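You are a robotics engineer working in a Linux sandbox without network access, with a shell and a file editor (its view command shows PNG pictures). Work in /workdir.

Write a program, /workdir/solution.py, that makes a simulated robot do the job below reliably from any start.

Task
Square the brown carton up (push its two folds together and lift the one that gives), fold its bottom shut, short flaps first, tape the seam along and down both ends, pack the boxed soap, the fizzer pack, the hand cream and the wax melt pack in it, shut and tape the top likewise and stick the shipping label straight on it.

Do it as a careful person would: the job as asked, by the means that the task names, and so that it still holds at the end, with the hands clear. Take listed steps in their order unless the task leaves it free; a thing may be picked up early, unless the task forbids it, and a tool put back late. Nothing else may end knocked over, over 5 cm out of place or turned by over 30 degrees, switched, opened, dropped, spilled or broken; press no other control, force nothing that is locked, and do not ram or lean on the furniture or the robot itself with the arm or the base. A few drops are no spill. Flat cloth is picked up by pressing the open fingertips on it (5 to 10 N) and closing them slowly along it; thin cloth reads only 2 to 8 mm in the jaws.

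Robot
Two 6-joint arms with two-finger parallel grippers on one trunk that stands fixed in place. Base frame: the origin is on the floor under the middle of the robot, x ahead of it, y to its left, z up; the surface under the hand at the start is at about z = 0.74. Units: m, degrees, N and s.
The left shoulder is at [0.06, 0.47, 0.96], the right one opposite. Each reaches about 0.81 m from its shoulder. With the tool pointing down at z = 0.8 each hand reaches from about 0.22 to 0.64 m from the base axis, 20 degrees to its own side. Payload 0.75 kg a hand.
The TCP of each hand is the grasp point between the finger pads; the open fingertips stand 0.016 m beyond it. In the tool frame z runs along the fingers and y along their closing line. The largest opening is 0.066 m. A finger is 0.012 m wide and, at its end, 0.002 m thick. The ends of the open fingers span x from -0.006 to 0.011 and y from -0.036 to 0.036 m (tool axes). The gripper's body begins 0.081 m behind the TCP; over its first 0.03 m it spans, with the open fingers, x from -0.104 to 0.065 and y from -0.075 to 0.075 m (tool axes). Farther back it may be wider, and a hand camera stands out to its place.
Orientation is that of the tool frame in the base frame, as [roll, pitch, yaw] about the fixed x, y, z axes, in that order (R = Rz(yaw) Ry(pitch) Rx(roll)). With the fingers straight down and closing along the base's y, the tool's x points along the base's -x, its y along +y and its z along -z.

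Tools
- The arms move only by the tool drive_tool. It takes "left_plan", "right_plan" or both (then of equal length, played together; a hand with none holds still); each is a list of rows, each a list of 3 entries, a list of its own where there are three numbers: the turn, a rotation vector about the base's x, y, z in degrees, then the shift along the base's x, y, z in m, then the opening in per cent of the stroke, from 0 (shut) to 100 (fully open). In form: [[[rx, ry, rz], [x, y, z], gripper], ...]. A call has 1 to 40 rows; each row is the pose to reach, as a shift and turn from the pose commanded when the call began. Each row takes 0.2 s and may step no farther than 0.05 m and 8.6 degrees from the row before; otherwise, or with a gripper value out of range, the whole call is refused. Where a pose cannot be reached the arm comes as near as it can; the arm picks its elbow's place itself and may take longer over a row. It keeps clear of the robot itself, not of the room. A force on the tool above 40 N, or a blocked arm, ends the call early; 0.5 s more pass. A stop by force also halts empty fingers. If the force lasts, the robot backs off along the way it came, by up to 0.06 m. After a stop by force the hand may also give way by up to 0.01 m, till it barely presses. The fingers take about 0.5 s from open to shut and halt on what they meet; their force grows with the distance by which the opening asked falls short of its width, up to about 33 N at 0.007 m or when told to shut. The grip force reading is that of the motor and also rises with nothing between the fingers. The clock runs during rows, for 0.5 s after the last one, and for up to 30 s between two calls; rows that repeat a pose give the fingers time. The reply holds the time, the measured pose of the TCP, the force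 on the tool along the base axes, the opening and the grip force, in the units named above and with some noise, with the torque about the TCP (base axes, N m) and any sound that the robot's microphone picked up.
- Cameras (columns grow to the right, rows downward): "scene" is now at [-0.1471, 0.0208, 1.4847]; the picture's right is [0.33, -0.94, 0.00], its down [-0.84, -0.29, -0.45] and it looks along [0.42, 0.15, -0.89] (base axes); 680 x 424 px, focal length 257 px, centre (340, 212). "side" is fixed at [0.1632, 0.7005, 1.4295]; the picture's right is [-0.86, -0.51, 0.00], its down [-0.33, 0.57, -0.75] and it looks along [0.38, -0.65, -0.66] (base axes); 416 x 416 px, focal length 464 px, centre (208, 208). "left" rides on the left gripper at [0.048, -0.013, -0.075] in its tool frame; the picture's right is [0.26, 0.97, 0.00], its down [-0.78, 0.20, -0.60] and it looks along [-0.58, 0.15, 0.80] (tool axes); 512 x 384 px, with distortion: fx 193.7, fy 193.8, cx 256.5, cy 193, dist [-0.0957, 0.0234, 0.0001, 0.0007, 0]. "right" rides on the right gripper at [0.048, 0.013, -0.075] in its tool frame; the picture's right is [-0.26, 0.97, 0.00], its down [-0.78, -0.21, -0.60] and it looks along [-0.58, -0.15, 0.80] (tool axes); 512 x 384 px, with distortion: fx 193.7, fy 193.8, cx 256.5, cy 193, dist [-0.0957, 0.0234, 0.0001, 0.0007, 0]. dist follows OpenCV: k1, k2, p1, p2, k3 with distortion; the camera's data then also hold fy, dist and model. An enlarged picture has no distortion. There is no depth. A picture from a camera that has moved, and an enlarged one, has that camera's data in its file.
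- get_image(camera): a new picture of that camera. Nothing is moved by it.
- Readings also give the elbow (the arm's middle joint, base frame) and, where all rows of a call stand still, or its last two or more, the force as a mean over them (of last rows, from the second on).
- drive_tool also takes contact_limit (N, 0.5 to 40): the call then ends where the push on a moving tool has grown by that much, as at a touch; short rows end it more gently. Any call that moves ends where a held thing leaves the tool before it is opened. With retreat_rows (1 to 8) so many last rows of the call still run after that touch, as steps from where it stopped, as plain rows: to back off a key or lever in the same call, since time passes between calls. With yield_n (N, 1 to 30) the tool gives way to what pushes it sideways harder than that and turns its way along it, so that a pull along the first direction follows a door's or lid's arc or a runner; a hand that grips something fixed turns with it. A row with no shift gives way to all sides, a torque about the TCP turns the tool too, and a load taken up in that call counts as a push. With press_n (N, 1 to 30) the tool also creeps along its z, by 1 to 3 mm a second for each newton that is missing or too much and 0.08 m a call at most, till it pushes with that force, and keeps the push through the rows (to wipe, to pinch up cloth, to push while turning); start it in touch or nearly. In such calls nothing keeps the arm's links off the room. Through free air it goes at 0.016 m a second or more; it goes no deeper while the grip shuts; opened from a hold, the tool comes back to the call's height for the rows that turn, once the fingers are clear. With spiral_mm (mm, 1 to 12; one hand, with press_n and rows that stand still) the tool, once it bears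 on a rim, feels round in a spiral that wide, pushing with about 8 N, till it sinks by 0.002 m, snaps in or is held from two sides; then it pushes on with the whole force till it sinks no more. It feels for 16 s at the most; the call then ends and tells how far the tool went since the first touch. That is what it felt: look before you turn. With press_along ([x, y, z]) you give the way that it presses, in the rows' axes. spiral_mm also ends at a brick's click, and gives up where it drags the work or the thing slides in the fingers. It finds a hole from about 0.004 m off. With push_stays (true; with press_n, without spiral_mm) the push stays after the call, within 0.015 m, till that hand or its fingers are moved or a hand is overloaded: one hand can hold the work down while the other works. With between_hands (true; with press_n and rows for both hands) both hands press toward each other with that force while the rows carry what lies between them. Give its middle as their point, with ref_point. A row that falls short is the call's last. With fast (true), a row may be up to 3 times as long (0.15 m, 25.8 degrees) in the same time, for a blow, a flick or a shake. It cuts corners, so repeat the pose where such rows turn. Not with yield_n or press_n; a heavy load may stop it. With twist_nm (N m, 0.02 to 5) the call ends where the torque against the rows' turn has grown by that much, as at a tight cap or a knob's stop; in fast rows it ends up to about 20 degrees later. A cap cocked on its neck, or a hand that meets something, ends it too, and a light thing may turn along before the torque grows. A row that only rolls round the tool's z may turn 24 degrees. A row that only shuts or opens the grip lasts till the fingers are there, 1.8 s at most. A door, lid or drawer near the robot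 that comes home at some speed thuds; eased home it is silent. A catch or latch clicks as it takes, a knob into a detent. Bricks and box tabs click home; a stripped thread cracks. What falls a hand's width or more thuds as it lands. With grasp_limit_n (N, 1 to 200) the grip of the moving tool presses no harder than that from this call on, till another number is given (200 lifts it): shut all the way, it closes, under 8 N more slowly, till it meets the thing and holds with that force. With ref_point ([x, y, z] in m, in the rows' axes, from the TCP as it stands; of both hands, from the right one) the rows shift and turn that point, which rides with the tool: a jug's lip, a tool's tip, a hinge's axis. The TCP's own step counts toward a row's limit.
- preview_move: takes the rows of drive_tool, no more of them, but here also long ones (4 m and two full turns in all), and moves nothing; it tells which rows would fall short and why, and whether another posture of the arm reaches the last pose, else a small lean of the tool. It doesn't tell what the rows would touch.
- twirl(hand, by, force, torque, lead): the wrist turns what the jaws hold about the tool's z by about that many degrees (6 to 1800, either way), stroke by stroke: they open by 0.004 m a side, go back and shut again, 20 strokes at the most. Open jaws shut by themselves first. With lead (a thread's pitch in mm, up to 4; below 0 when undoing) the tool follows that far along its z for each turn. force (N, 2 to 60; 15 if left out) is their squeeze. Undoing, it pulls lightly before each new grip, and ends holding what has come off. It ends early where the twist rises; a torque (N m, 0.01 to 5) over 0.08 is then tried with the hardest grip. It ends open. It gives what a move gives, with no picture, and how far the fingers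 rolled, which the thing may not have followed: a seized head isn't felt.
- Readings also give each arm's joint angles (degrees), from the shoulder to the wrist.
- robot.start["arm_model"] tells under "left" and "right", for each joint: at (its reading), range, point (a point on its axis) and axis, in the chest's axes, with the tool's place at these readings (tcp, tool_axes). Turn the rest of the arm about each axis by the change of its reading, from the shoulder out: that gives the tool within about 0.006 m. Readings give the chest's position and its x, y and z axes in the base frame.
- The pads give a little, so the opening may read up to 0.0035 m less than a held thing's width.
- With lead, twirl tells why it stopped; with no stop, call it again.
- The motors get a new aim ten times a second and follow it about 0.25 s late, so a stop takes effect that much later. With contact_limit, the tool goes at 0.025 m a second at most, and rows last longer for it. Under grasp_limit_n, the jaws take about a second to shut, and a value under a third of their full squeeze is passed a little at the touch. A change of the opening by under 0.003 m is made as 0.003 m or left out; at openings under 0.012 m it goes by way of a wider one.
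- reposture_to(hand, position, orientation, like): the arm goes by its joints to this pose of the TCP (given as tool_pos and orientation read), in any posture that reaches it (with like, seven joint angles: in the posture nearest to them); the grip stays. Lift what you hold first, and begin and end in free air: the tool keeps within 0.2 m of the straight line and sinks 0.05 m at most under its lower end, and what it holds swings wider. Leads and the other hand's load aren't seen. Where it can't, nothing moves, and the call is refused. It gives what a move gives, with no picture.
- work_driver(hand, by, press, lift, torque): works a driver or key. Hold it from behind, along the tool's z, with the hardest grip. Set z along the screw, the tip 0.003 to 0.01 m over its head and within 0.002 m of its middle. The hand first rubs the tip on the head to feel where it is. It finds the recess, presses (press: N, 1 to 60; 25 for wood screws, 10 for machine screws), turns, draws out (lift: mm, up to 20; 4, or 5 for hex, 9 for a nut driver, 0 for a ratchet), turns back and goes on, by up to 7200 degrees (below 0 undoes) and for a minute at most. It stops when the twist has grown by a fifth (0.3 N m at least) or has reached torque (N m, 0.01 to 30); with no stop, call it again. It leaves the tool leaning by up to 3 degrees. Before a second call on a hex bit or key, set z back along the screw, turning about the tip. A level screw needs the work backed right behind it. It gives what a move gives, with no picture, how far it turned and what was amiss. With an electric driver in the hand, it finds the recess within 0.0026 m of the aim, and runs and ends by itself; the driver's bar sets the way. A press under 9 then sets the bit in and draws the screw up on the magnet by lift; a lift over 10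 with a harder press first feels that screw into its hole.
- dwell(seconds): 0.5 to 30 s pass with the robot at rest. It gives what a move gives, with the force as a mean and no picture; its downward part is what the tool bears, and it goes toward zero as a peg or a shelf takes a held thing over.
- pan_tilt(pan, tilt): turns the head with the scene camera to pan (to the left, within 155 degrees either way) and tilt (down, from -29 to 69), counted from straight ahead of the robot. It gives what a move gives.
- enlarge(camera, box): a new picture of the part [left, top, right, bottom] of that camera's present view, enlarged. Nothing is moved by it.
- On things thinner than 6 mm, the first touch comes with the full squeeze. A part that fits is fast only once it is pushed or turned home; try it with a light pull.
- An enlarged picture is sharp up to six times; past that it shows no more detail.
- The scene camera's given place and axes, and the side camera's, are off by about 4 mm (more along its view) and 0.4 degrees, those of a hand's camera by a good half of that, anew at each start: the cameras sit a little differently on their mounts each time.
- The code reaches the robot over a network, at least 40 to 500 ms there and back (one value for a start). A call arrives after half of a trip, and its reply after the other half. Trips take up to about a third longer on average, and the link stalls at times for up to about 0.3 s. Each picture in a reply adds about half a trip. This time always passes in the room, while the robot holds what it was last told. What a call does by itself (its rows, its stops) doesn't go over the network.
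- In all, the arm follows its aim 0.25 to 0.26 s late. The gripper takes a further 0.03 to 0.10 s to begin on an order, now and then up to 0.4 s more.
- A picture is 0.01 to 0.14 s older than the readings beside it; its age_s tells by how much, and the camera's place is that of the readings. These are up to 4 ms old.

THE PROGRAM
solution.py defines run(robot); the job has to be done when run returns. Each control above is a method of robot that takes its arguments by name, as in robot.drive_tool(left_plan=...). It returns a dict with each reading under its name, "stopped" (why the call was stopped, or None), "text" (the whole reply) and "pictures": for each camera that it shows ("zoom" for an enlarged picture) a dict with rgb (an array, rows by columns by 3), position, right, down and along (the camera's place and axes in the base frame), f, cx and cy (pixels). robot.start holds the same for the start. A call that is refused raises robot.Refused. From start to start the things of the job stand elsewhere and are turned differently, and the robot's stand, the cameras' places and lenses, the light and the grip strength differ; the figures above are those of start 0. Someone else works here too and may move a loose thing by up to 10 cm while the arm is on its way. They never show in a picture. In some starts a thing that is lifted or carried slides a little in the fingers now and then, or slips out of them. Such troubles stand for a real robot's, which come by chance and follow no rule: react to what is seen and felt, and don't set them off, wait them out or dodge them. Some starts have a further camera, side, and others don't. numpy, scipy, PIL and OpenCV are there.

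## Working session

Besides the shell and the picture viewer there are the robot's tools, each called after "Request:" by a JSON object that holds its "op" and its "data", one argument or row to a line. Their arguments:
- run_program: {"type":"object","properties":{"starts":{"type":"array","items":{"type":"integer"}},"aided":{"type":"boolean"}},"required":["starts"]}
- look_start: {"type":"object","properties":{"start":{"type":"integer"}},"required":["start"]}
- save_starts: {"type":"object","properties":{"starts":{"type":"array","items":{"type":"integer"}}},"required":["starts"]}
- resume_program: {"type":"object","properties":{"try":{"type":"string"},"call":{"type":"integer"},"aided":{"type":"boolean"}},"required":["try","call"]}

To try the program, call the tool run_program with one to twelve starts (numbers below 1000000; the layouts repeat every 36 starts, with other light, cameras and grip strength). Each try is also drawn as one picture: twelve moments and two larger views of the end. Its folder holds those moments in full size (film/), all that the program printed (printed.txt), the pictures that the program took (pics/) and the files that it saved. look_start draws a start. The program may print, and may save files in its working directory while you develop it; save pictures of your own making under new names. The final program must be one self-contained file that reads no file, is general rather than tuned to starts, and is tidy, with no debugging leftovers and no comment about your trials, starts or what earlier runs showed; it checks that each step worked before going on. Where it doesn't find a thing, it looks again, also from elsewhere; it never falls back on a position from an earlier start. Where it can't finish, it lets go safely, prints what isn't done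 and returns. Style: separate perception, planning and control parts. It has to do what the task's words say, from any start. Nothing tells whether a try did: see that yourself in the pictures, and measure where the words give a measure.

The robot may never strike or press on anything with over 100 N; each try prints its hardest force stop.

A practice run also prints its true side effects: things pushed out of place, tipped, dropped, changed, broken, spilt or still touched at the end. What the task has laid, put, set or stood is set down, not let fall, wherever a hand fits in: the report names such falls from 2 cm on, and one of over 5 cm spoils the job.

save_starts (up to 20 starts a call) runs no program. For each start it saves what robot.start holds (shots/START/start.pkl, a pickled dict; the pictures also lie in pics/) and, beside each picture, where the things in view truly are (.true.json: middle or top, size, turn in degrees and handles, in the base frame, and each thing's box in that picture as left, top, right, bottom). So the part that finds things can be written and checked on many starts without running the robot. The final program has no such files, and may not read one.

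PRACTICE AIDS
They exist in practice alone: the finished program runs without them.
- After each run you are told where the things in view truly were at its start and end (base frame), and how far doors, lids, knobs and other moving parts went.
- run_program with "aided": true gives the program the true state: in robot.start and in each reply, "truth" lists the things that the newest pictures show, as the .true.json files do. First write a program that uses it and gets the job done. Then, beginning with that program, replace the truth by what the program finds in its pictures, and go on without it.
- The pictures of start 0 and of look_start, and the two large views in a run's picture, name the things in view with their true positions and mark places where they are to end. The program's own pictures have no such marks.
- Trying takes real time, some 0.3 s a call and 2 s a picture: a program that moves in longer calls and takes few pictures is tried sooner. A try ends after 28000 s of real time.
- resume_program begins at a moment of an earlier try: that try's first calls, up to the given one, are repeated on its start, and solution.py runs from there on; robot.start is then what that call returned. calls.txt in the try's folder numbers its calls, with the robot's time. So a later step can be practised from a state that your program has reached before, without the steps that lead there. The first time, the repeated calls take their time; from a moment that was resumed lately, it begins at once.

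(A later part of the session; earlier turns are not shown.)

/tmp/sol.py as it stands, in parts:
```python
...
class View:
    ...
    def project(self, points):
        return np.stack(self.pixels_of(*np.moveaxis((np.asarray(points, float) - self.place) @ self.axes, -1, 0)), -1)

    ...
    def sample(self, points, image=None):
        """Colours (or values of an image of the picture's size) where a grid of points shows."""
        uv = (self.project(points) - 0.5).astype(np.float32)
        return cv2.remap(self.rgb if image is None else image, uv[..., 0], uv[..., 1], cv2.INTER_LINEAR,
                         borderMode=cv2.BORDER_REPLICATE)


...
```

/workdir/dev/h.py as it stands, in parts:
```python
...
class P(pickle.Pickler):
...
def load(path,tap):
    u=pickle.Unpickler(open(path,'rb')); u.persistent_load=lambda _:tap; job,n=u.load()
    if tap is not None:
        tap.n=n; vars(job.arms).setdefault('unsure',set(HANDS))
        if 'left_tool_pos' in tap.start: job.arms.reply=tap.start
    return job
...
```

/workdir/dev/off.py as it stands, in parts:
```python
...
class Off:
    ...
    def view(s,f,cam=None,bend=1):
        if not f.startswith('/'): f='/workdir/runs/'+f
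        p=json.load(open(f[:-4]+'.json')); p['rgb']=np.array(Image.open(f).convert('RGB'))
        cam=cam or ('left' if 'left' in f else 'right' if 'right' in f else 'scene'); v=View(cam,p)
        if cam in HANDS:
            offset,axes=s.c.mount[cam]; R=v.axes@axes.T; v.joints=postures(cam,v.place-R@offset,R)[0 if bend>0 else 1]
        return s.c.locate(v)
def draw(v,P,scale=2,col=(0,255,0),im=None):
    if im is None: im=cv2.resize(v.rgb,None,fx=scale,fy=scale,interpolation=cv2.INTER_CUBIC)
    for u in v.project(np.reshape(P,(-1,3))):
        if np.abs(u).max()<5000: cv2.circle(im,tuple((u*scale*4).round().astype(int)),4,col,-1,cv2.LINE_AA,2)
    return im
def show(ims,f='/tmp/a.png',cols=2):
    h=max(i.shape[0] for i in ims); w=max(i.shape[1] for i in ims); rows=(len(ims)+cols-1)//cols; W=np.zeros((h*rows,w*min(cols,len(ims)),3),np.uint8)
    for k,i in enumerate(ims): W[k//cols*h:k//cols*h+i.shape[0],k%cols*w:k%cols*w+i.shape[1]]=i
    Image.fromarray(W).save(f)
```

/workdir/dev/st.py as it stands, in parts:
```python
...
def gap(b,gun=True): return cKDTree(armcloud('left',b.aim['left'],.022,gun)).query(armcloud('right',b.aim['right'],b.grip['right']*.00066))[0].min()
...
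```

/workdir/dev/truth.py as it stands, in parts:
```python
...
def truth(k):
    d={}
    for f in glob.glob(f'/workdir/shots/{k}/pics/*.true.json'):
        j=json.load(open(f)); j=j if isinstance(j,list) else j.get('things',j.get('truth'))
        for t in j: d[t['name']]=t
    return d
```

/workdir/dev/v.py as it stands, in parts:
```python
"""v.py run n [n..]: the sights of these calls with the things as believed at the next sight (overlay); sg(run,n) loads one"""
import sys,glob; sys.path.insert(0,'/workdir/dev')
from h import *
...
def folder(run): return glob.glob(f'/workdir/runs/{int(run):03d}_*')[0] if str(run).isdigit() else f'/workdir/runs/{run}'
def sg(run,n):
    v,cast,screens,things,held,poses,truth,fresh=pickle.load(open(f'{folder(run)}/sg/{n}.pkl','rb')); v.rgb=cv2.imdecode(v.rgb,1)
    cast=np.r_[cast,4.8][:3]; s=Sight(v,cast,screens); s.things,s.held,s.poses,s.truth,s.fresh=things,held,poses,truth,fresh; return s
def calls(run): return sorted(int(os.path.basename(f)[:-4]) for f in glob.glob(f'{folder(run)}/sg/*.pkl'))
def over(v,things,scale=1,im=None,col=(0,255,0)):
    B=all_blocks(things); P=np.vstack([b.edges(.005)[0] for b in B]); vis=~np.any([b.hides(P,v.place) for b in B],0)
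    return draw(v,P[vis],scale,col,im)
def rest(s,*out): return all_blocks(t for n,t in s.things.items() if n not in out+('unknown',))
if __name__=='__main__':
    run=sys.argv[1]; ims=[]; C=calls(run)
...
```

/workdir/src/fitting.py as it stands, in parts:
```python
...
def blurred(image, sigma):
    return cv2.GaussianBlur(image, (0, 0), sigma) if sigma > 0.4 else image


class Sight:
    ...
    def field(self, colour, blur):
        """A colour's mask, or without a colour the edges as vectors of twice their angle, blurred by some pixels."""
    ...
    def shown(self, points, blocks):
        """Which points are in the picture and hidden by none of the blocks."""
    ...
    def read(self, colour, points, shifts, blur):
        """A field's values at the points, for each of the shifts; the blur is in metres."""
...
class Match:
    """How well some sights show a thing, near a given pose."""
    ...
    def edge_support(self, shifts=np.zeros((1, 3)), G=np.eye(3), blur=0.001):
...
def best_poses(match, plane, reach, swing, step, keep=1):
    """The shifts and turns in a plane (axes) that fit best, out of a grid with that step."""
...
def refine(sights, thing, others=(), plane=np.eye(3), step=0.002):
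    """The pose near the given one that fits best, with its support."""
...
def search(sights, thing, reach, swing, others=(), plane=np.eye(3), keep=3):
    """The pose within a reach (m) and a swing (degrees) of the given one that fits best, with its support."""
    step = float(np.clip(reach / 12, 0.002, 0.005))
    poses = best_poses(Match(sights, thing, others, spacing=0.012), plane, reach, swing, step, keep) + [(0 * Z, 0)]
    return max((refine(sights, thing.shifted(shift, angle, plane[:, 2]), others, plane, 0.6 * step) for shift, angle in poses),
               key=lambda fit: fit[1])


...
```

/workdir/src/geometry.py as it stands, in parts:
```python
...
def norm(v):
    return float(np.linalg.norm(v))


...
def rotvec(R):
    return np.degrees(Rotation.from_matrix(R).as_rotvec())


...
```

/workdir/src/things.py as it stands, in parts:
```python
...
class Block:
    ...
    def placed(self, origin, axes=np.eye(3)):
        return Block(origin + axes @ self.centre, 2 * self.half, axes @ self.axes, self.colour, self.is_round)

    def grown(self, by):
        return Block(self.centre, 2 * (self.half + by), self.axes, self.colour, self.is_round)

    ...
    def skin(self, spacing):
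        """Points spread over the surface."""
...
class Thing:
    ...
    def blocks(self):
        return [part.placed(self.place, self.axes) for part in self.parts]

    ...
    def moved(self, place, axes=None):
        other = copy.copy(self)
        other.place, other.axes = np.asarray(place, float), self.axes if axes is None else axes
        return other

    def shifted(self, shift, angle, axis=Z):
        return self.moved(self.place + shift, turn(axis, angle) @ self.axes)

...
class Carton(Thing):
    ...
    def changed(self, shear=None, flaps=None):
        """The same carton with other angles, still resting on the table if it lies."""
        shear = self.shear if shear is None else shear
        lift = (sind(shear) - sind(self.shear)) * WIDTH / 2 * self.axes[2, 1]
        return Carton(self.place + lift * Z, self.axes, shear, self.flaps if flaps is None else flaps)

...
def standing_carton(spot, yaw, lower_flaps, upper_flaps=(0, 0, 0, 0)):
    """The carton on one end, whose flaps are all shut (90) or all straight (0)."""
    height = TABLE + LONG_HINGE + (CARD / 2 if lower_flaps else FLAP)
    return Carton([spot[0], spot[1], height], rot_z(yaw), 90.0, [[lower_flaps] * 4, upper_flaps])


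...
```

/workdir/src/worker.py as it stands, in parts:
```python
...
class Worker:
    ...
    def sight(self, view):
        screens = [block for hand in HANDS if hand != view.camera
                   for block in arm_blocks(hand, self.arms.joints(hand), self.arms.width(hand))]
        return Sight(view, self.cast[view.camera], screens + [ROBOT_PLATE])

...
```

Request:
{"op": "run_program", "data": {
  "starts": [0,9,2],
  "aided": true
}}

```text
start 0: the program ran to its end; ended at 311 s after 134 calls; force stops 0; side effects: none; picture: runs/086_start0/film.png
truly, at the start (base frame, m): brown carton middle [0.364, 0.083, 0.742], turned -95.0 degrees; boxed soap middle [0.486, 0.356, 0.763], turned -94.0 degrees; brown carton inside top [0.319, 0.087, 0.818], turned -95.0 degrees; fizzer pack middle [0.479, 0.253, 0.767], turned -94.0 degrees; hand cream middle [0.568, 0.349, 0.764], turned -94.0 degrees; wax melt pack middle [0.559, 0.244, 0.761], turned -94.0 degrees; shipping label middle [0.32, -0.256, 0.815], turned -100.0 degrees; brown carton back wall middle [0.352, -0.066, 0.751], turned to 178.0 degrees (shut 90.0, open 0.0); brown carton back bottom flap middle [0.263, -0.059, 0.751], turned to 0.0 degrees (shut 90.0, open 0.0); brown carton back top flap middle [0.44, -0.073, 0.751], turned to 0.0 degrees (shut 90.0, open 0.0); label feeder middle [0.345, -0.26, 0.777], turned -100.0 degrees; brown carton front bottom flap middle [0.275, 0.09, 0.742], turned to 0.0 degrees (shut 90.0, open 0.0); brown carton left wall middle [0.366, 0.118, 0.748], turned to 2.0 degrees (shut 90.0, open 0.0); brown carton front top flap middle [0.452, 0.076, 0.742], turned to 0.0 degrees (shut 90.0, open 0.0); brown carton left bottom flap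 middle [0.282, 0.125, 0.748], turned to 0.0 degrees (shut 90.0, open 0.0); brown carton left top flap middle [0.451, 0.112, 0.748], turned to 0.0 degrees (shut 90.0, open 0.0)
truly, at the end (base frame, m): brown carton middle [0.283, 0.074, 0.866], turned -135.0 degrees; boxed soap middle [0.488, 0.359, 0.763], turned -95.0 degrees; brown carton inside top [0.337, 0.02, 0.911], turned -135.0 degrees; fizzer pack middle [0.484, 0.262, 0.767], turned -96.0 degrees; hand cream middle [0.57, 0.351, 0.764], turned -95.0 degrees; wax melt pack middle [0.56, 0.246, 0.761], turned -95.0 degrees; shipping label middle [0.32, -0.256, 0.815], turned -100.0 degrees; pink rosette middle [0.538, 0.474, 0.786], turned -90.0 degrees; hat box price card middle [0.612, 0.47, 0.783], turned -90.0 degrees; green foam riser middle [0.618, 0.577, 0.777], turned -90.0 degrees; greeting card pick middle [0.678, 0.472, 0.805], turned -90.0 degrees
truly, parts that move: brown carton back wall turns from 90 (shut) to 0 (open) degrees: 178 at the start, 45 to 178 on the way, 92.5 at the end; brown carton back bottom flap turns from 90 (shut) to 0 (open) degrees: 0 at the start, -7 to 0 on the way, -0.3 at the end; brown carton back top flap turns from 90 (shut) to 0 (open) degrees: 0 at the start, 0 to 0.1 on the way, 0.1 at the end; brown carton front bottom flap turns from 90 (shut) to 0 (open) degrees: 0 at the start, 0 to 0 on the way, 0 at the end; brown carton left wall turns from 90 (shut) to 0 (open) degrees: 2 at the start, 2 to 135 on the way, 87.5 at the end; brown carton front top flap turns from 90 (shut) to 0 (open) degrees: 0 at the start, 0 to 0 on the way, 0 at the end; brown carton left bottom flap turns from 90 (shut) to 0 (open) degrees: 0 at the start, 0 to 0 on the way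, 0 at the end; brown carton left top flap turns from 90 (shut) to 0 (open) degrees: 0 at the start, -0.1 to 1.3 on the way, 1.3 at the end
Trying to fold the bottom shut: the left hand cannot reach [0.56  0.054 1.027].
Trying to fold the bottom shut: the left hand cannot reach [0.56  0.054 1.027].
Trying to fold the bottom shut: the left hand cannot reach [0.56  0.054 1.027].
Trying to fold the bottom shut: the left hand cannot reach [0.56  0.054 1.027].
FAILED 3 fold the bottom shut call 134

start 9: the program ran to its end; ended at 534 s after 199 calls; force stops 0; side effects: none; picture: runs/086_start9/film.png
truly, at the start (base frame, m): brown carton middle [0.416, 0.23, 0.742], turned -79.0 degrees; boxed soap middle [0.674, 0.38, 0.763], turned -98.0 degrees; brown carton inside top [0.372, 0.222, 0.818], turned -79.0 degrees; fizzer pack middle [0.66, 0.277, 0.767], turned -98.0 degrees; hand cream middle [0.755, 0.367, 0.764], turned -98.0 degrees; wax melt pack middle [0.739, 0.263, 0.761], turned -98.0 degrees; shipping label middle [0.42, -0.164, 0.815], turned -83.0 degrees; brown carton back bottom flap middle [0.356, 0.067, 0.751], turned to 0.0 degrees (shut 90.0, open 0.0); brown carton back wall middle [0.444, 0.083, 0.751], turned to 178.0 degrees (shut 90.0, open 0.0); brown carton front bottom flap middle [0.328, 0.214, 0.742], turned to 0.0 degrees (shut 90.0, open 0.0); brown carton left bottom flap middle [0.326, 0.249, 0.748], turned to 0.0 degrees (shut 90.0, open 0.0); label feeder middle [0.446, -0.161, 0.777], turned -83.0 degrees; brown carton back top flap middle [0.531, 0.1, 0.751], turned to 0.0 degrees (shut 90.0, open 0.0); brown carton left wall middle [0.409, 0.265, 0.748], turned to 2.0 degrees (shut 90.0, open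 0.0); brown carton left top flap middle [0.492, 0.281, 0.748], turned to 0.0 degrees (shut 90.0, open 0.0); brown carton front top flap middle [0.503, 0.247, 0.742], turned to 0.0 degrees (shut 90.0, open 0.0)
truly, at the end (base frame, m): brown carton middle [0.313, 0.094, 0.866], turned -135.0 degrees; boxed soap middle [0.674, 0.38, 0.763], turned -98.0 degrees; brown carton inside top [0.367, 0.039, 0.911], turned -135.0 degrees; fizzer pack middle [0.66, 0.277, 0.767], turned -98.0 degrees; hand cream middle [0.755, 0.367, 0.764], turned -98.0 degrees; wax melt pack middle [0.739, 0.263, 0.761], turned -98.0 degrees; shipping label middle [0.42, -0.164, 0.815], turned -83.0 degrees; pink rosette middle [0.588, 0.574, 0.786], turned -90.0 degrees; hat box price card middle [0.662, 0.57, 0.783], turned -90.0 degrees
truly, parts that move: brown carton back bottom flap turns from 90 (shut) to 0 (open) degrees: 0 at the start, -7.8 to 90.3 on the way, 53.1 at the end; brown carton back wall turns from 90 (shut) to 0 (open) degrees: 178 at the start, 45 to 178 on the way, 89.5 at the end; brown carton front bottom flap turns from 90 (shut) to 0 (open) degrees: 0 at the start, 0 to 90.3 on the way, 53.1 at the end; brown carton left bottom flap turns from 90 (shut) to 0 (open) degrees: 0 at the start, 0 to 148.8 on the way, 90.2 at the end; brown carton back top flap turns from 90 (shut) to 0 (open) degrees: 0 at the start, 0 to 2.8 on the way, 1.2 at the end; brown carton left wall turns from 90 (shut) to 0 (open) degrees: 2 at the start, 2 to 135 on the way, 90.5 at the end; brown carton left top flap turns from 90 (shut) to 0 (open) degrees: 0 at the start, 0 to 0 on the way, 0 at the end; brown carton front top flap turns from 90 (shut) to 0 (open) degrees: 0 at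 the start, -1.3 to 1.3 on the way, 0.6 at the end
Trying to tape the bottom: there is no room to drag the tape gun.
Trying to tape the bottom: there is no room to take the tape gun.
Trying to tape the bottom: there is no room to take the tape gun.
Trying to tape the bottom: there is no room to take the tape gun.
FAILED 4 tape the bottom call 199

start 2: the program ran to its end; ended at 1429 s after 478 calls; force stops 0; side effects: fizzer pack was let fall 2 cm into its place; picture: runs/086_start2/film.png
truly, at the start (base frame, m): brown carton middle [0.343, 0.183, 0.742], turned -87.0 degrees; boxed soap middle [0.705, 0.406, 0.763], turned 171.0 degrees; brown carton inside top [0.298, 0.18, 0.818], turned -87.0 degrees; fizzer pack middle [0.603, 0.423, 0.767], turned 171.0 degrees; hand cream middle [0.69, 0.325, 0.764], turned 171.0 degrees; wax melt pack middle [0.587, 0.344, 0.761], turned 171.0 degrees; shipping label middle [0.366, -0.224, 0.815], turned -88.0 degrees; pink rosette middle [0.488, 0.524, 0.786], turned -90.0 degrees; brown carton back bottom flap middle [0.262, 0.028, 0.751], turned to 0.0 degrees (shut 90.0, open 0.0); brown carton back wall middle [0.351, 0.033, 0.751], turned to 178.0 degrees (shut 90.0, open 0.0); hat box price card middle [0.562, 0.52, 0.783], turned -90.0 degrees; brown carton back top flap middle [0.44, 0.038, 0.751], turned to 0.0 degrees (shut 90.0, open 0.0); brown carton front bottom flap middle [0.254, 0.178, 0.742], turned to 0.0 degrees (shut 90.0, open 0.0); brown carton left bottom flap middle [0.256, 0.213, 0.748], turned to 0.0 degrees (shut 90.0, open 0.0); greeting card pick middle [0.628, 0.522, 0.805], turned -90.0 degrees; brown carton left wall middle [0.341, 0.218, 0.748], turned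 to 2.0 degrees (shut 90.0, open 0.0)
truly, at the end (base frame, m): brown carton middle [0.388, 0.005, 0.792], turned -130.0 degrees; boxed soap middle [0.331, 0.001, 0.762], turned 49.0 degrees; brown carton inside top [0.329, 0.055, 0.748], turned -130.0 degrees; fizzer pack middle [0.289, 0.079, 0.765], turned 45.0 degrees; hand cream middle [0.392, 0.069, 0.763], turned -131.0 degrees; wax melt pack middle [0.35, 0.131, 0.76], turned -129.0 degrees; shipping label middle [0.359, 0.031, 0.845], turned -41.0 degrees; pink rosette middle [0.488, 0.524, 0.786], turned -90.0 degrees; hat box price card middle [0.562, 0.52, 0.783], turned -90.0 degrees; greeting card pick middle [0.628, 0.522, 0.805], turned -90.0 degrees; green foam riser middle [0.568, 0.627, 0.777], turned -90.0 degrees; trimmings board middle [0.598, 0.585, 0.759], turned -90.0 degrees
truly, parts that move: brown carton back bottom flap turns from 90 (shut) to 0 (open) degrees: 0 at the start, -6.8 to 90.4 on the way, 90 at the end; brown carton back wall turns from 90 (shut) to 0 (open) degrees: 178 at the start, 45 to 178 on the way, 88.4 at the end; brown carton back top flap turns from 90 (shut) to 0 (open) degrees: 0 at the start, -97.5 to 90.3 on the way, 90.3 at the end; brown carton front bottom flap turns from 90 (shut) to 0 (open) degrees: 0 at the start, 0 to 90.4 on the way, 90 at the end; brown carton left bottom flap turns from 90 (shut) to 0 (open) degrees: 0 at the start, 0 to 151 on the way, 89.7 at the end; brown carton left wall turns from 90 (shut) to 0 (open) degrees: 2 at the start, 2 to 135 on the way, 91.6 at the end; brown carton left top flap turns from 90 (shut) to 0 (open) degrees: 0 at the start, 0 to 141.6 on the way, 90 at the end; brown carton front top flap turns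 from 90 (shut) to 0 (open) degrees: 0 at the start, -107.3 to 90.3 on the way, 90.3 at the end
done 478
```

```bash
cd /workdir; dev/l 086_start0 100 134 | cut -c1-170 | head -24; echo; dev/l 086_start9 140 199 | head -30; dev/t 086_start9 150 172 | cut -c1-120; echo; dev/l 086_start2 | grep -E "packed|lag \[|hold|TROUBLE|tape \[|label" | cut -c1-140
```

```text
[100] track carton 3 (0.353,0.104,0.817 y75.9) sh80 fl[0, 0, 0, 0] | true [0.354, 0.094, 0.742] y-104.0 t0 lew=88 riw=88
[105] pinch 0.0027
[107] pinch 0.0023
[110] seek carton (0.453,-0.058,0.866 y44.8) sh60 fl[0, 0, 0, 0] | true [0.283, 0.074, 0.866] y-135.0 t90 lew=88 riw=88
[110] == 3 fold the bottom shut
[110] TROUBLE Traceback (most recent call last):
[116] TROUBLE Traceback (most recent call last):
[122] TROUBLE Traceback (most recent call last):
[128] TROUBLE Traceback (most recent call last):
[134] FAILED

[141] track gun 0 (0.714,-0.039,0.769 y-84.6) | true 
[141] plan take the tape gun 13 
[141] plan push the tape gun -2 
[145] track gun 0 (0.714,-0.039,0.769 y-84.6) | true [ 0.707 -0.038 0.769] y-85.0 t0
[148] track gun 18 (0.719,-0.080,0.769 y-81.6) | true [ 0.712 -0.08 0.769] y-82.0 t0
[149] plan drag the tape gun -14 
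[149] TROUBLE Traceback (most recent call last):
[157] track gun 0 (0.719,-0.080,0.769 y-81.6) | true 
[157] plan take the tape gun 13 
[157] plan push the tape gun 2 
[159] track gun 0 (0.719,-0.080,0.769 y-81.6) | true [ 0.712 -0.08 0.769] y-82.0 t0
[162] track gun 21 (0.726,-0.120,0.769 y-76.7) | true [ 0.719 -0.12 0.769] y-77.0 t0
[163] plan drag the tape gun -1 
[166] track gun 1 (0.726,-0.120,0.769 y-76.9) | true [ 0.719 -0.12 0.769] y-77.0 t0
[177] seek gun (0.602,0.008,0.769 y-9.6) | true 
[177] track gun 148 (0.602,0.008,0.769 y-9.6) | true 
[177] plan take the tape gun -12 
[177] TROUBLE Traceback (most recent call last):
[185] track gun 2 (0.603,0.008,0.769 y-10.2) | true 
[185] plan take the tape gun -12 
[185] TROUBLE Traceback (most recent call last):
[193] track gun 1 (0.603,0.008,0.769 y-10.1) | true 
[193] plan take the tape gun -12 
[193] TROUBLE Traceback (most recent call last):
[199] FAILED
[150] L p[341.6,603.2,1096.4] lag[1.0,-0.3,0.4] push[0,0,0] F[0,0,1] w13 | [0.313, 0.094, 0.866] y-135.0 t90
[151] R p[341.2,-600.7,1094.2] lag[-0.0,0.4,-0.0] push[0,0,0] F[2,-1,2] w13 | [0.313, 0.094, 0.866] y-135.0 t90
[152] L p[333.9,598.7,1144.7] lag[0.7,0.6,1.3] push[0,0,0] F[-3,-3,-3] w13 | [0.313, 0.094, 0.866] y-135.0 t90
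[153] R p[332.2,-597.2,1140.9] lag[1.2,0.4,2.6] push[0,0,0] F[-3,1,-3] w13 | [0.313, 0.094, 0.866] y-135.0 t90
[154] L p[342.7,603.3,1092.3] lag[1.8,-0.6,2.2] push[0,0,0] F[1,0,2] w13 | [0.313, 0.094, 0.866] y-135.0 t90
[155] R p[343.9,-602.1,1094.1] lag[0.5,-0.5,0.4] push[0,0,0] F[1,0,1] w13 | [0.313, 0.094, 0.866] y-135.0 t90
[158] L p[654.7,126.4,833.4] lag[0.3,-0.6,-2.2] push[0,0,0] F[-6,3,2] w0 | [0.313, 0.094, 0.866] y-135.0 t90 babf=53 bat
[160] L p[657.5,73.6,786.1] lag[4.4,8.0,-4.9] push[0,-3,0] F[-8,5,3] w0 | [0.313, 0.094, 0.866] y-135.0 t90 babf=53 batf
[161] L p[659.0,95.1,826.7] lag[1.1,-1.7,4.5] push[0,0,0] F[8,-4,-4] w0 | [0.313, 0.094, 0.866] y-135.0 t90 babf=53 batf
[163] L p[342.6,601.2,1096.4] lag[1.8,1.5,-1.9] push[0,0,0] F[4,0,1] w0 | [0.313, 0.094, 0.866] y-135.0 t90
[164] R p[720.6,-124.1,843.1] lag[0.2,1.0,-1.2] push[0,0,0] F[-10,-5,2] w49 | [0.313, 0.094, 0.866] y-135.0 t90 babf=53 
[167] R p[720.8,-124.4,812.9] lag[-0.4,1.2,-1.0] push[0,0,-4] F[-5,-3,6] w49 | [0.313, 0.094, 0.866] y-135.0 t90 babf=53
[168] R p[720.2,-122.9,813.0] lag[0.2,-0.2,-1.1] push[0,0,-3] F[-8,-4,5] w27 | [0.313, 0.094, 0.866] y-135.0 t90 babf=53
[169] R p[634.2,-34.9,812.8] lag[-4.6,6.2,-0.9] push[-1,1,-3] F[7,4,1] w27 | [0.313, 0.094, 0.866] y-135.0 t90 babf=53 b
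[170] R p[597.7,4.1,812.6] lag[-3.1,4.8,-0.7] push[-1,1,-3] F[-3,-7,5] w27 | [0.313, 0.094, 0.866] y-135.0 t90 babf=53 b
[171] R p[596.9,3.8,812.7] lag[0.8,0.2,-0.1] push[0,0,0] F[4,4,-3] w49 | [0.313, 0.094, 0.866] y-135.0 t90 babf=53 batf=
[172] R p[596.0,3.3,847.4] lag[1.7,0.8,5.2] push[0,0,0] F[0,1,-3] w49 | [0.313, 0.094, 0.866] y-135.0 t90 babf=53 batf=1

[48] seek label (0.374,-0.224,0.815 y2.3) | true [ 0.366 -0.224 0.815] y-88.0 t0
[142] lag [([ 0.001, -0. , 0.002]), ([-0.008, 0.004, -0.002])]
[143] lag [([ 0.001, 0. , -0.003]), ([-0.009, 0.005, -0.002])]
[174] hold gun 23
[186] hold gun 4
[213] tape [1. 1. 1.]
[271] hold wax melt pack 4
[274] lag [ 0.002 -0.001 0. ]
[278] packed off [0.077 7.768 0. ]
[289] hold fizzer pack 66
[292] lag [ 0. 0.001 -0.003]
[296] packed off [3.712 0.734 0. ]
[307] hold hand cream 3
[310] lag [ 0.001 0.002 -0.001]
[314] packed off [-0.469 -0.374 0. ]
[325] hold boxed soap 4
[328] lag [-0.003 0. -0.002]
[332] packed off [ 4.209 -4.702 0. ]
[378] lag [([ 0.001, -0.001, 0.002]), ([ 0.009, -0.003, 0.004])]
[379] lag [([ 0.003, -0.002, -0.003]), ([ 0.003, 0.002, -0.001])]
[396] hold gun 29
[407] hold gun 8
[435] tape [0.964 1. 1. ]
[449] == 12 stick the label on
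[450] plan take the label 20 
[454] track label 0 (0.374,-0.224,0.815 y2.3) | true [ 0.366 -0.224 0.815] y-88.0 t0
[454] plan take the label 20 
[464] hold label 4
[464] label slid 0.0039898881690618344
[478] track label 4 (0.367,0.032,0.846 y49.4) | true [0.359 0.031 0.845] y-41.0 t0
```

```bash
cd /workdir; grep -A1 -E "^\[(110|289)\]" runs/086_start0/dev.log | head -3 | cut -c1-200;  grep -E "^\[(289|29[0-6])\]" runs/086_start2/dev.log | cut -c1-200; dev/t 086_start2 283 296 | cut -c1-110; dev/p <<'E'
ims=[]
s=sg('086_start0',110); ims.append(over(s.view,[standing_carton((.335,.03),45,0)]))
s=sg('086_start9',177); ims.append(draw(s.view,np.zeros((1,3))))
for n in calls('086_start2'):
    if 283<n<297:
        s=sg('086_start2',n); t=sg('086_start2',[c for c in calls('086_start2') if c>n][0])
        if s.view.camera=='left' and s.held['left']:
            p,R=s.poses['left']; h=t.held['left'][1]; print(n,h.place,rotvec(h.axes@s.held['left'][1].axes.T),s.truth['fizzer pack'],p)
            ims.append(over(s.view,[h.moved(p+R@h.place,R@h.axes)]))
show(ims)
E
```

```text
[110]   fit [0.2  0.19 0.19] (0.453,-0.058,0.866 y44.8) sh60 fl[0, 0, 0, 0]
[110]  seek carton (0.453,-0.058,0.866 y44.8) sh60 fl[0, 0, 0, 0] | true [0.283, 0.074, 0.866] y-135.0 t90 lew=88 riw=88
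[110] SAVED s3
[289]   fit [0.52] (0.317,0.059,0.962 y-120.1)
[289]  hold fizzer pack 66
[290]   fit [0.31 0.31] (0.336,0.057,0.793 y51.4) sh94 fl[0, 0, -58, -56]
[290]  track carton 7 (0.336,0.057,0.793 y51.4) sh94 fl[0, 0, -58, -56] | true [0.384, 0.006, 0.792] y-129.0 t90 babf=90 batf=-56 frbf=90 frtf=-61 lew=92 riw=92
[290]   plan put the fizzer pack in 13 
[292] lag [ 0.     0.001 -0.003]
[296]   fit [0.79] (0.302,0.073,0.767 y-135.1)
[296] packed off [3.712 0.734 0.   ]
[296]   plan take the hand cream 18 
[296]   transit left 2 3
[283] L p[597.6,426.4,786.7] lag[2.0,-0.3,0.3] push[0,0,0] F[-2,1,3] w44 | [0.384, 0.006, 0.792] y-129.0 t90
[284] L p[596.0,426.6,832.7] lag[3.6,-0.5,4.3] push[0,0,0] F[-1,-1,-3] w44 | [0.384, 0.006, 0.792] y-129.0 t90
[285] L p[332.1,68.6,990.4] lag[0.2,-2.4,0.4] push[0,0,0] F[-6,5,-3] w43 | [0.384, 0.006, 0.792] y-129.0 t90 b
[286] L p[333.6,65.2,989.7] lag[-1.4,1.1,1.1] push[0,0,0] F[-3,4,-2] w43 | [0.384, 0.006, 0.792] y-129.0 t90 b
[287] L p[332.4,66.8,988.7] lag[-0.2,-0.6,2.0] push[0,0,0] F[-5,6,-3] w43 | [0.384, 0.006, 0.792] y-129.0 t90 
[288] L p[332.9,65.8,991.3] lag[-0.7,0.5,-0.5] push[0,0,0] F[-2,2,-1] w43 | [0.384, 0.006, 0.792] y-129.0 t90 
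[291] L p[312.6,68.0,842.8] lag[-1.3,0.8,-2.2] push[0,0,0] F[0,-1,1] w43 | [0.384, 0.006, 0.792] y-129.0 t90 b
[292] L p[311.0,67.4,813.5] lag[0.2,1.3,-2.9] push[0,0,0] F[1,-1,0] w43 | [0.384, 0.006, 0.792] y-129.0 t90 ba
[293] L p[310.6,67.7,812.3] lag[0.7,1.1,-1.7] push[0,0,0] F[0,1,1] w56 | [0.384, 0.006, 0.792] y-129.0 t90 bab
[294] L p[325.9,61.8,1014.0] lag[1.3,1.1,-3.4] push[0,0,0] F[-6,8,-2] w56 | [0.384, 0.006, 0.792] y-129.0 t90 
289 [-0.0011  0.      0.0346] [  0.     -27.0047   0.    ] {'name': 'fizzer pack', 'centre': [0.313, 0.061, 0.972], 'size': [0.078, 0.042, 0.038], 'yaw': 44.0, 'tilt': 17, 'foot_top_z': [0.947, 0.997]} [0.3329 0.0658 0.9913]
```

View /tmp/a.png

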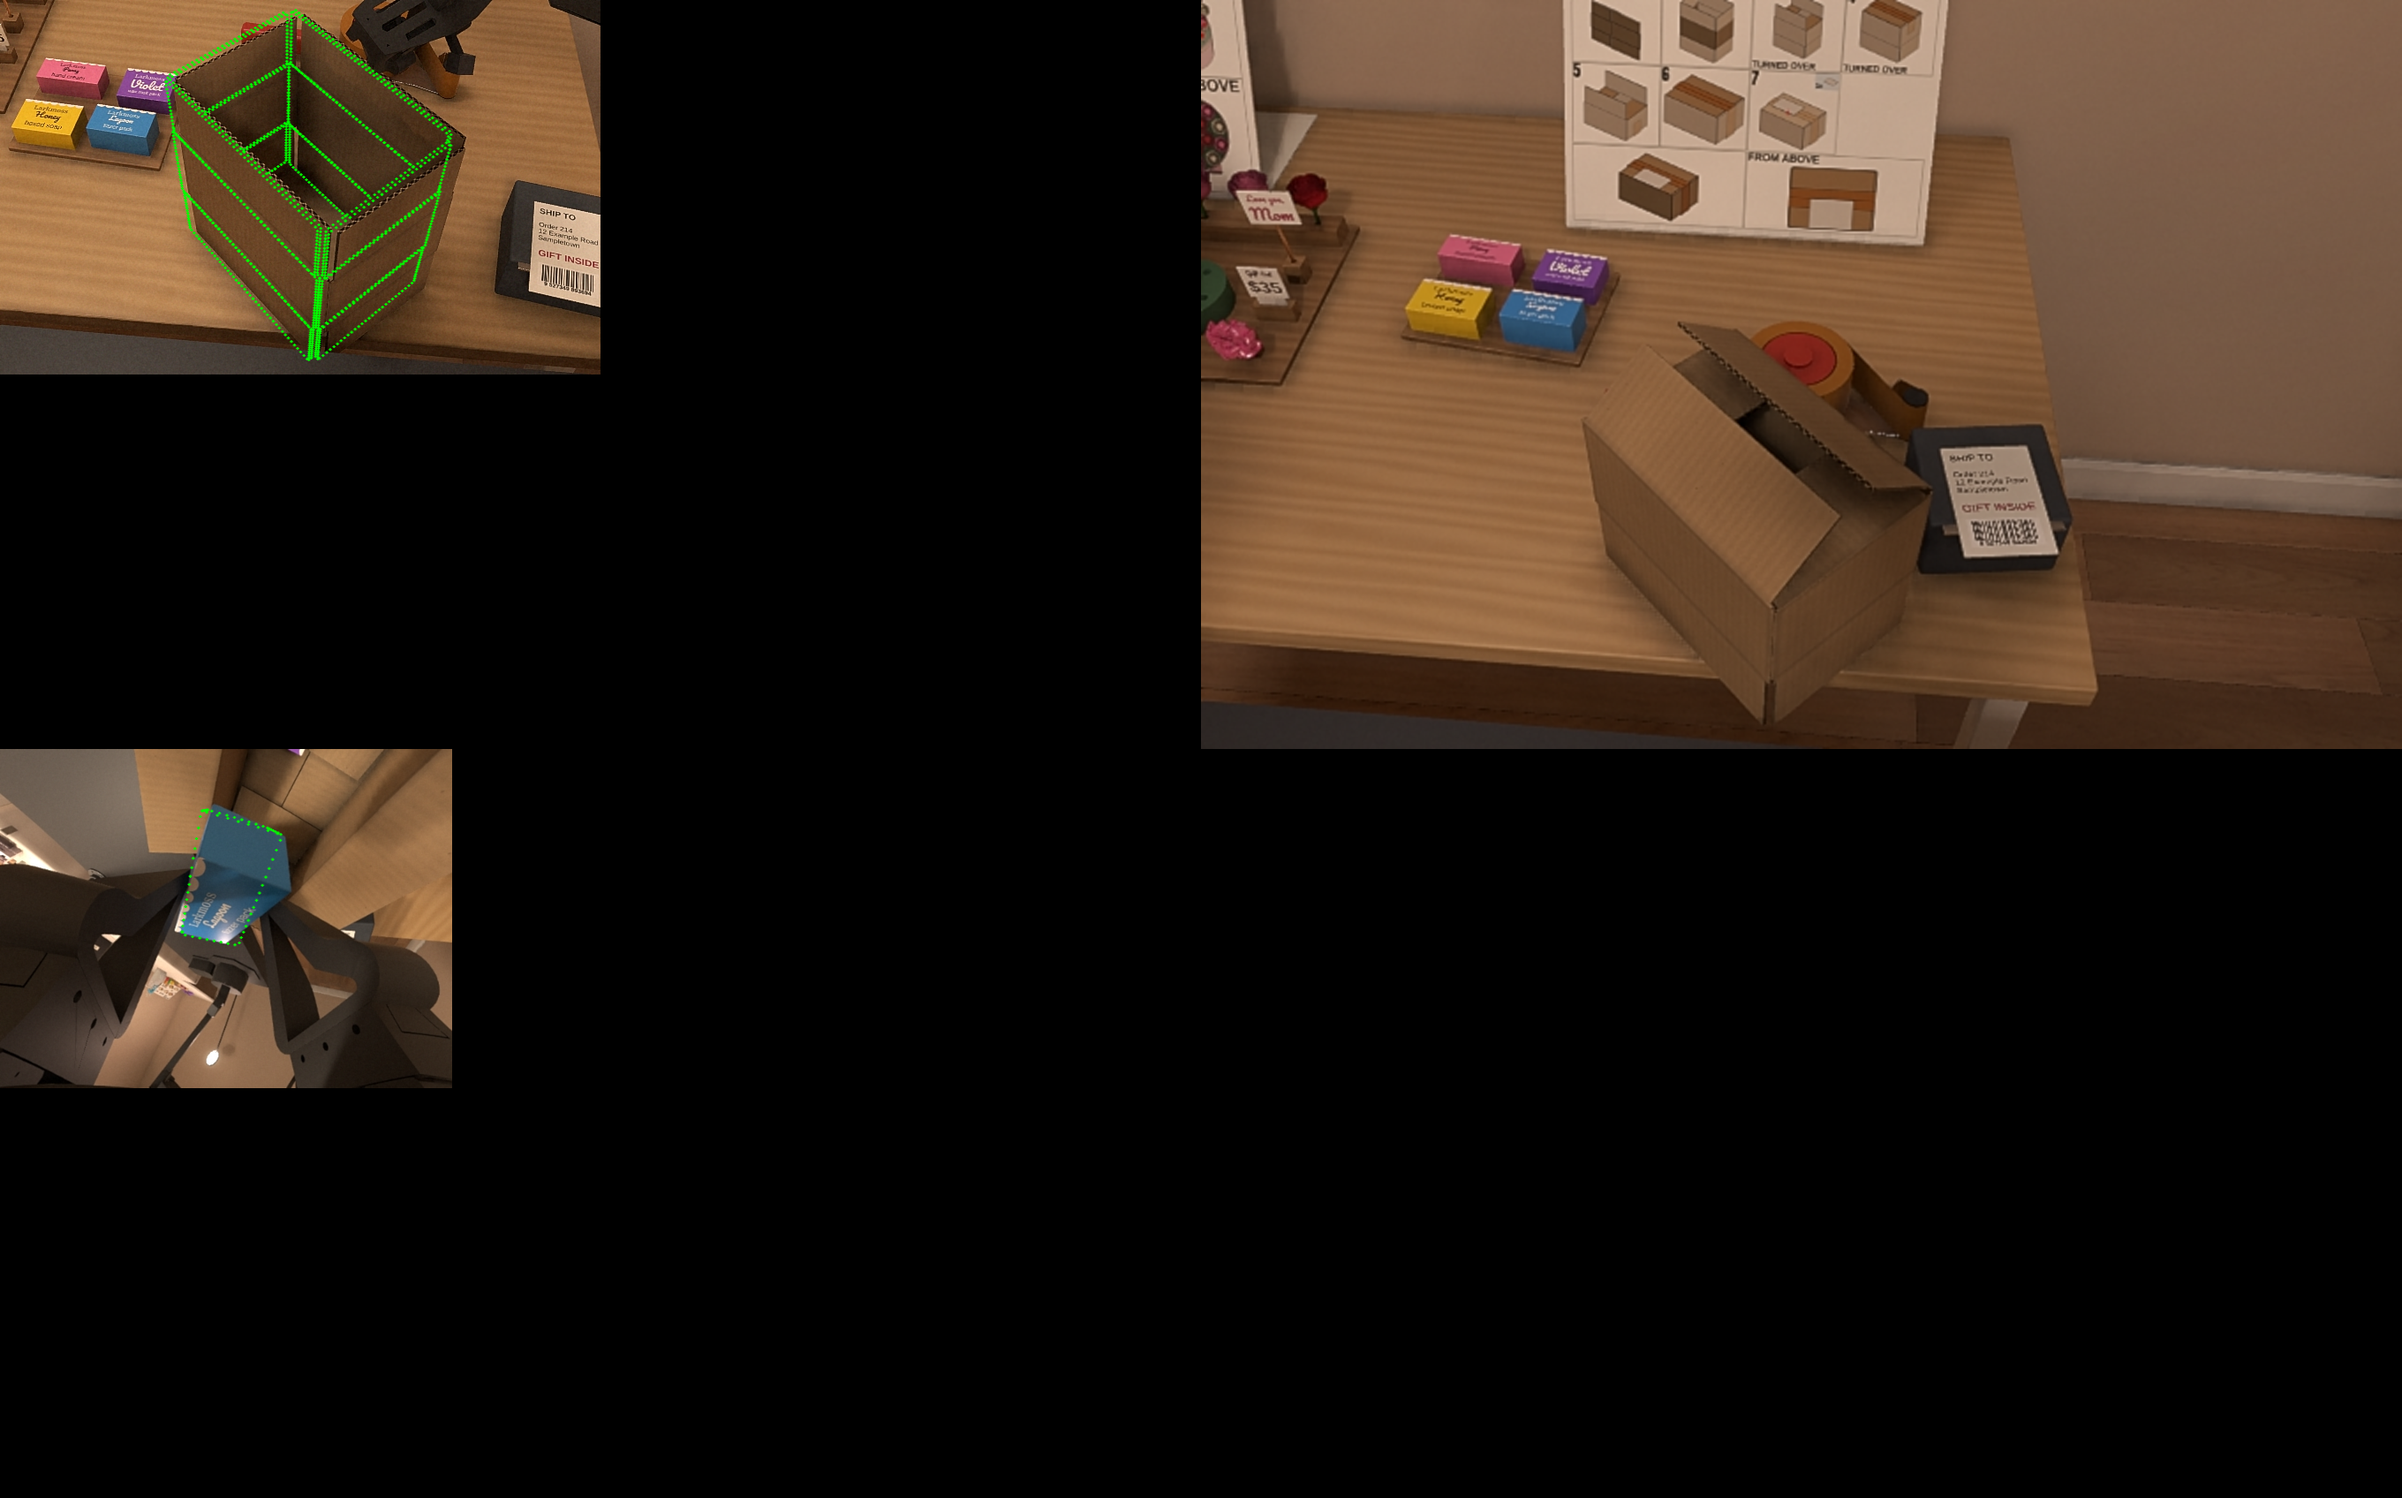

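```bash
cd /workdir; sed -n '/def show/,/^def /p' dev/off.py | head -20; cat > dev/bench1.py <<'E'
"""collect true and false carton fits for saved scene sights"""
import sys,re; sys.path.insert(0,'/workdir/dev')
from v import *
def truth_ok(c,s):
    t=s.truth.get('brown carton')
    return t is not None and 'brown carton' in s.fresh and min(norm(c.parts[k].placed(c.place,c.axes).centre-t['centre']) for k in (6,9))<.016
def cases(run):
    C=calls(run); out=[]
    for l in open(folder(run)+'/dev.log'):
        m=re.match(r'\[(\d+)\]\s+(seek|track) carton',l)
        if not m: continue
        n=int(m[1]); later=[c for c in C if c>n]
        sc=[c for c in C if n-3<c<=n]
        if not later: continue
        for c in sc:
            s=sg(run,c)
            if s.view.camera=='scene':
                car=sg(run,later[0]).things.get('carton')
                if car is not None and truth_ok(car,s): out.append((run,c,car))
                break
    return out
if __name__=='__main__':
    runs=sys.argv[2:]; res=[]
    for run in runs:
        for _,n,car in cases(run)[::2]+([(run,110,standing_carton((.331,.02),45,0))] if run=='086_start0' else []):
            s=sg(run,n); others=rest(s,'carton'); true=search([s],car,.012,4,others,keep=1)[0]; false=[]
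            for sh in ((2,30) if car.shear<10 else (60,90,115)):
                g=true.changed(sh)
                for sft,a in best_poses(Match([s],g,others,.012),np.eye(3),.12,24,.005,4):
                    f=refine([s],g.shifted(sft,a),others,np.eye(3),.003)[0]
                    if gap(f,true)>.03 or abs(sh-true.shear)>15: false.append(f)
            res.append((run,n,true,false))
    pickle.dump(res,open(sys.argv[1],'wb')); print(len(res))
E
( time python dev/bench1.py /tmp/b1.pkl 086_start0 086_start2 ) 2>&1 | grep -v -E "^$|user|sys" & ( python dev/bench1.py /tmp/b2.pkl 082_start1 086_start9 074_start4 ); wait
```

```text
def show(ims,f='/tmp/a.png',cols=2):
    h=max(i.shape[0] for i in ims); w=max(i.shape[1] for i in ims); rows=(len(ims)+cols-1)//cols; W=np.zeros((h*rows,w*min(cols,len(ims)),3),np.uint8)
    for k,i in enumerate(ims): W[k//cols*h:k//cols*h+i.shape[0],k%cols*w:k%cols*w+i.shape[1]]=i
    Image.fromarray(W).save(f)
22
real	1m19.969s
33
```

```bash
cd /workdir; python - <<'E'
s=open('dev/off.py').read()
s=s.replace("def show(ims,f='/tmp/a.png',cols=2):\n","def show(ims,f='/tmp/a.png',cols=2):\n    ims=[cv2.resize(i,(680,i.shape[0]*680//i.shape[1]),interpolation=cv2.INTER_AREA) if i.shape[1]>700 and len(ims)>1 else i for i in ims]\n")
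open('dev/off.py','w').write(s)
E
cat > dev/bench2.py <<'E'
import sys,re; sys.path.insert(0,'/workdir/dev')
from v import *
res=pickle.load(open('/tmp/b1.pkl','rb'))+pickle.load(open('/tmp/b2.pkl','rb'))
def feats(s,c,others):
    m=Match([s],c,others); e=m.edge_support()[0]
    B=c.blocks(); P=np.vstack([b.grown(np.array([-.008,0,-.008])).skin(.012) for b in B]); sh=s.shown(P,B+others); P=P[sh]
    if 'rough' not in s.cache:
        g=blurred(np.log(s.view.rgb.astype(np.float32)+20),1.2); gx,gy=(cv2.Scharr(g,-1,*o,scale=1/32) for o in((1,0),(0,1)))
        s.cache['rough']=blurred((np.sqrt((gx*gx+gy*gy).mean(2))>.012).astype(np.float32),1)
    r=s.view.sample(P[None],s.cache['rough']).mean(); t=(s.view.sample(P[None],s.tint.astype(np.float32))>.17).mean()
    return e,m.count,r,t,len(P)
out=[]
for run,n,true,false in res:
    s=sg(run,n); o=rest(s,'carton'); out.append((run,n,np.array([feats(s,c,o) for c in [true]+false]),np.array([0]+[gap(c,true) for c in false])))
pickle.dump(out,open('/tmp/b3.pkl','wb'))
E
python dev/bench2.py; python - <<'E'
import pickle,numpy as np
np.set_printoptions(precision=2,suppress=True,linewidth=200)
out=pickle.load(open('/tmp/b3.pkl','rb'))
forms={'mean':lambda F:F[:,0],'sqrt':lambda F:F[:,0]*np.sqrt(F[:,1]/F[:,1].max()),'sum':lambda F:F[:,0]*F[:,1]/F[:,1].max(),
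 'r.3':lambda F:F[:,0]-.3*F[:,2],'r.6':lambda F:F[:,0]-.6*F[:,2],'t.2':lambda F:F[:,0]-.2*F[:,3],'r.4t.15':lambda F:F[:,0]-.4*F[:,2]-.15*F[:,3],'all':lambda F:F[:,0]*np.sqrt(F[:,1]/F[:,1].max())-.4*F[:,2]-.15*F[:,3]}
for k,f in forms.items():
    d=np.array([f(F)[0]-f(F)[1:].max() for _,_,F,_ in out]); print(k,np.sort(d)[:8],np.median(d).round(2),'true',np.percentile([f(F)[0] for _,_,F,_ in out],[0,10,50]),'false',np.percentile([f(F)[1:].max() for _,_,F,_ in out],[50,90,100]))
d=np.array([F[0,0]-F[1:,0].max() for _,_,F,_ in out])
for i in np.argsort(d)[:6]:
    run,n,F,g=out[i]; j=1+F[1:,0].argmax(); print(run,n,F[0],F[j],g[j].round(3))
E
```

```text
mean [-0.14 -0.02  0.02  0.05  0.05  0.06  0.06  0.06] 0.12 true [0.12 0.22 0.31] false [0.17 0.26 0.34]
sqrt [-0.08  0.01  0.02  0.03  0.04  0.05  0.06  0.06] 0.11 true [0.1  0.2  0.29] false [0.16 0.2  0.26]
sum [-0.04 -0.03 -0.01  0.02  0.03  0.04  0.05  0.05] 0.11 true [0.09 0.17 0.28] false [0.15 0.19 0.26]
r.3 [-0.18  0.01  0.03  0.05  0.05  0.06  0.07  0.07] 0.14 true [0.04 0.11 0.22] false [0.07 0.16 0.34]
r.6 [-0.22 -0.03  0.02  0.04  0.05  0.06  0.07  0.07] 0.15 true [-0.12 -0.01  0.13] false [-0.03  0.07  0.34]
t.2 [-0.13 -0.02  0.02  0.04  0.05  0.06  0.06  0.06] 0.13 true [0.   0.19 0.3 ] false [0.16 0.25 0.34]
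r.4t.15 [-0.19  0.01  0.03  0.04  0.06  0.06  0.07  0.07] 0.14 true [-0.03  0.05  0.18] false [0.02 0.13 0.34]
all [-0.12  0.03  0.03  0.04  0.05  0.06  0.06  0.06] 0.13 true [-0.05  0.04  0.17] false [0.01 0.1  0.13]
082_start1 479 [  0.12 255.     0.16   0.57 148.  ] [  0.26 160.     0.03   0.63  78.  ] 0.054
086_start0 110 [   0.19 1221.      0.52    0.03 1100.  ] [  0.21 884.     0.64   0.03 724.  ] 0.15
086_start2 178 [  0.3  902.     0.42   0.03 751.  ] [  0.28 855.     0.45   0.02 618.  ] 0.042
086_start2 450 [  0.21 689.     0.38   0.24 502.  ] [  0.16 564.     0.38   0.34 366.  ] 0.063
082_start1 105 [  0.24 788.     0.23   0.01 519.  ] [  0.18 839.     0.27   0.01 707.  ] 0.035
086_start2 112 [   0.2  1227.      0.45    0.03 1092.  ] [   0.14 1141.      0.68    0.1   966.  ] 0.209
```

```bash
cd /workdir; dev/p <<'E'
res=pickle.load(open('/tmp/b1.pkl','rb'))
run,n,true,false=[r for r in res if r[1]==110 and r[0]=='086_start0'][0]
s=sg(run,n); o=rest(s,'carton'); f=max(false,key=lambda c:Match([s],c,o).edge_support()[0])
ims=[]
for c in (true,f):
    m=Match([s],c,o); sight,P,D=m.lines[0]
    run_=(sight.view.project(P+.001*D)-sight.view.project(P))@[1,1j]; a=-(run_/np.abs(run_))**2
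    sl=sight.read(None,P,np.zeros((1,3)),.001)[0]; v=sl[:,0]*a.real+sl[:,1]*a.imag
    im=s.view.rgb.copy()
    for p,x in zip(s.view.project(P),v): cv2.circle(im,tuple(p.astype(int)),1,(0,255,0) if x>.35 else (255,255,0) if x>.12 else (0,0,255) if x>-.05 else (255,0,0),-1)
    ims.append(im); print(fmt(c))
F=s.field(None,1); ims.append(np.dstack([np.clip(128+200*F[...,0],0,255),np.clip(128+200*F[...,1],0,255),np.full(F.shape[:2],128)]).astype(np.uint8)); ims.append(s.view.rgb)
show(ims)
E
```

```text
(0.331,0.022,0.866 y45.5) sh90 fl[0, 0, 0, 0]
(0.457,-0.059,0.866 y45.0) sh60 fl[0, 0, 0, 0]
```

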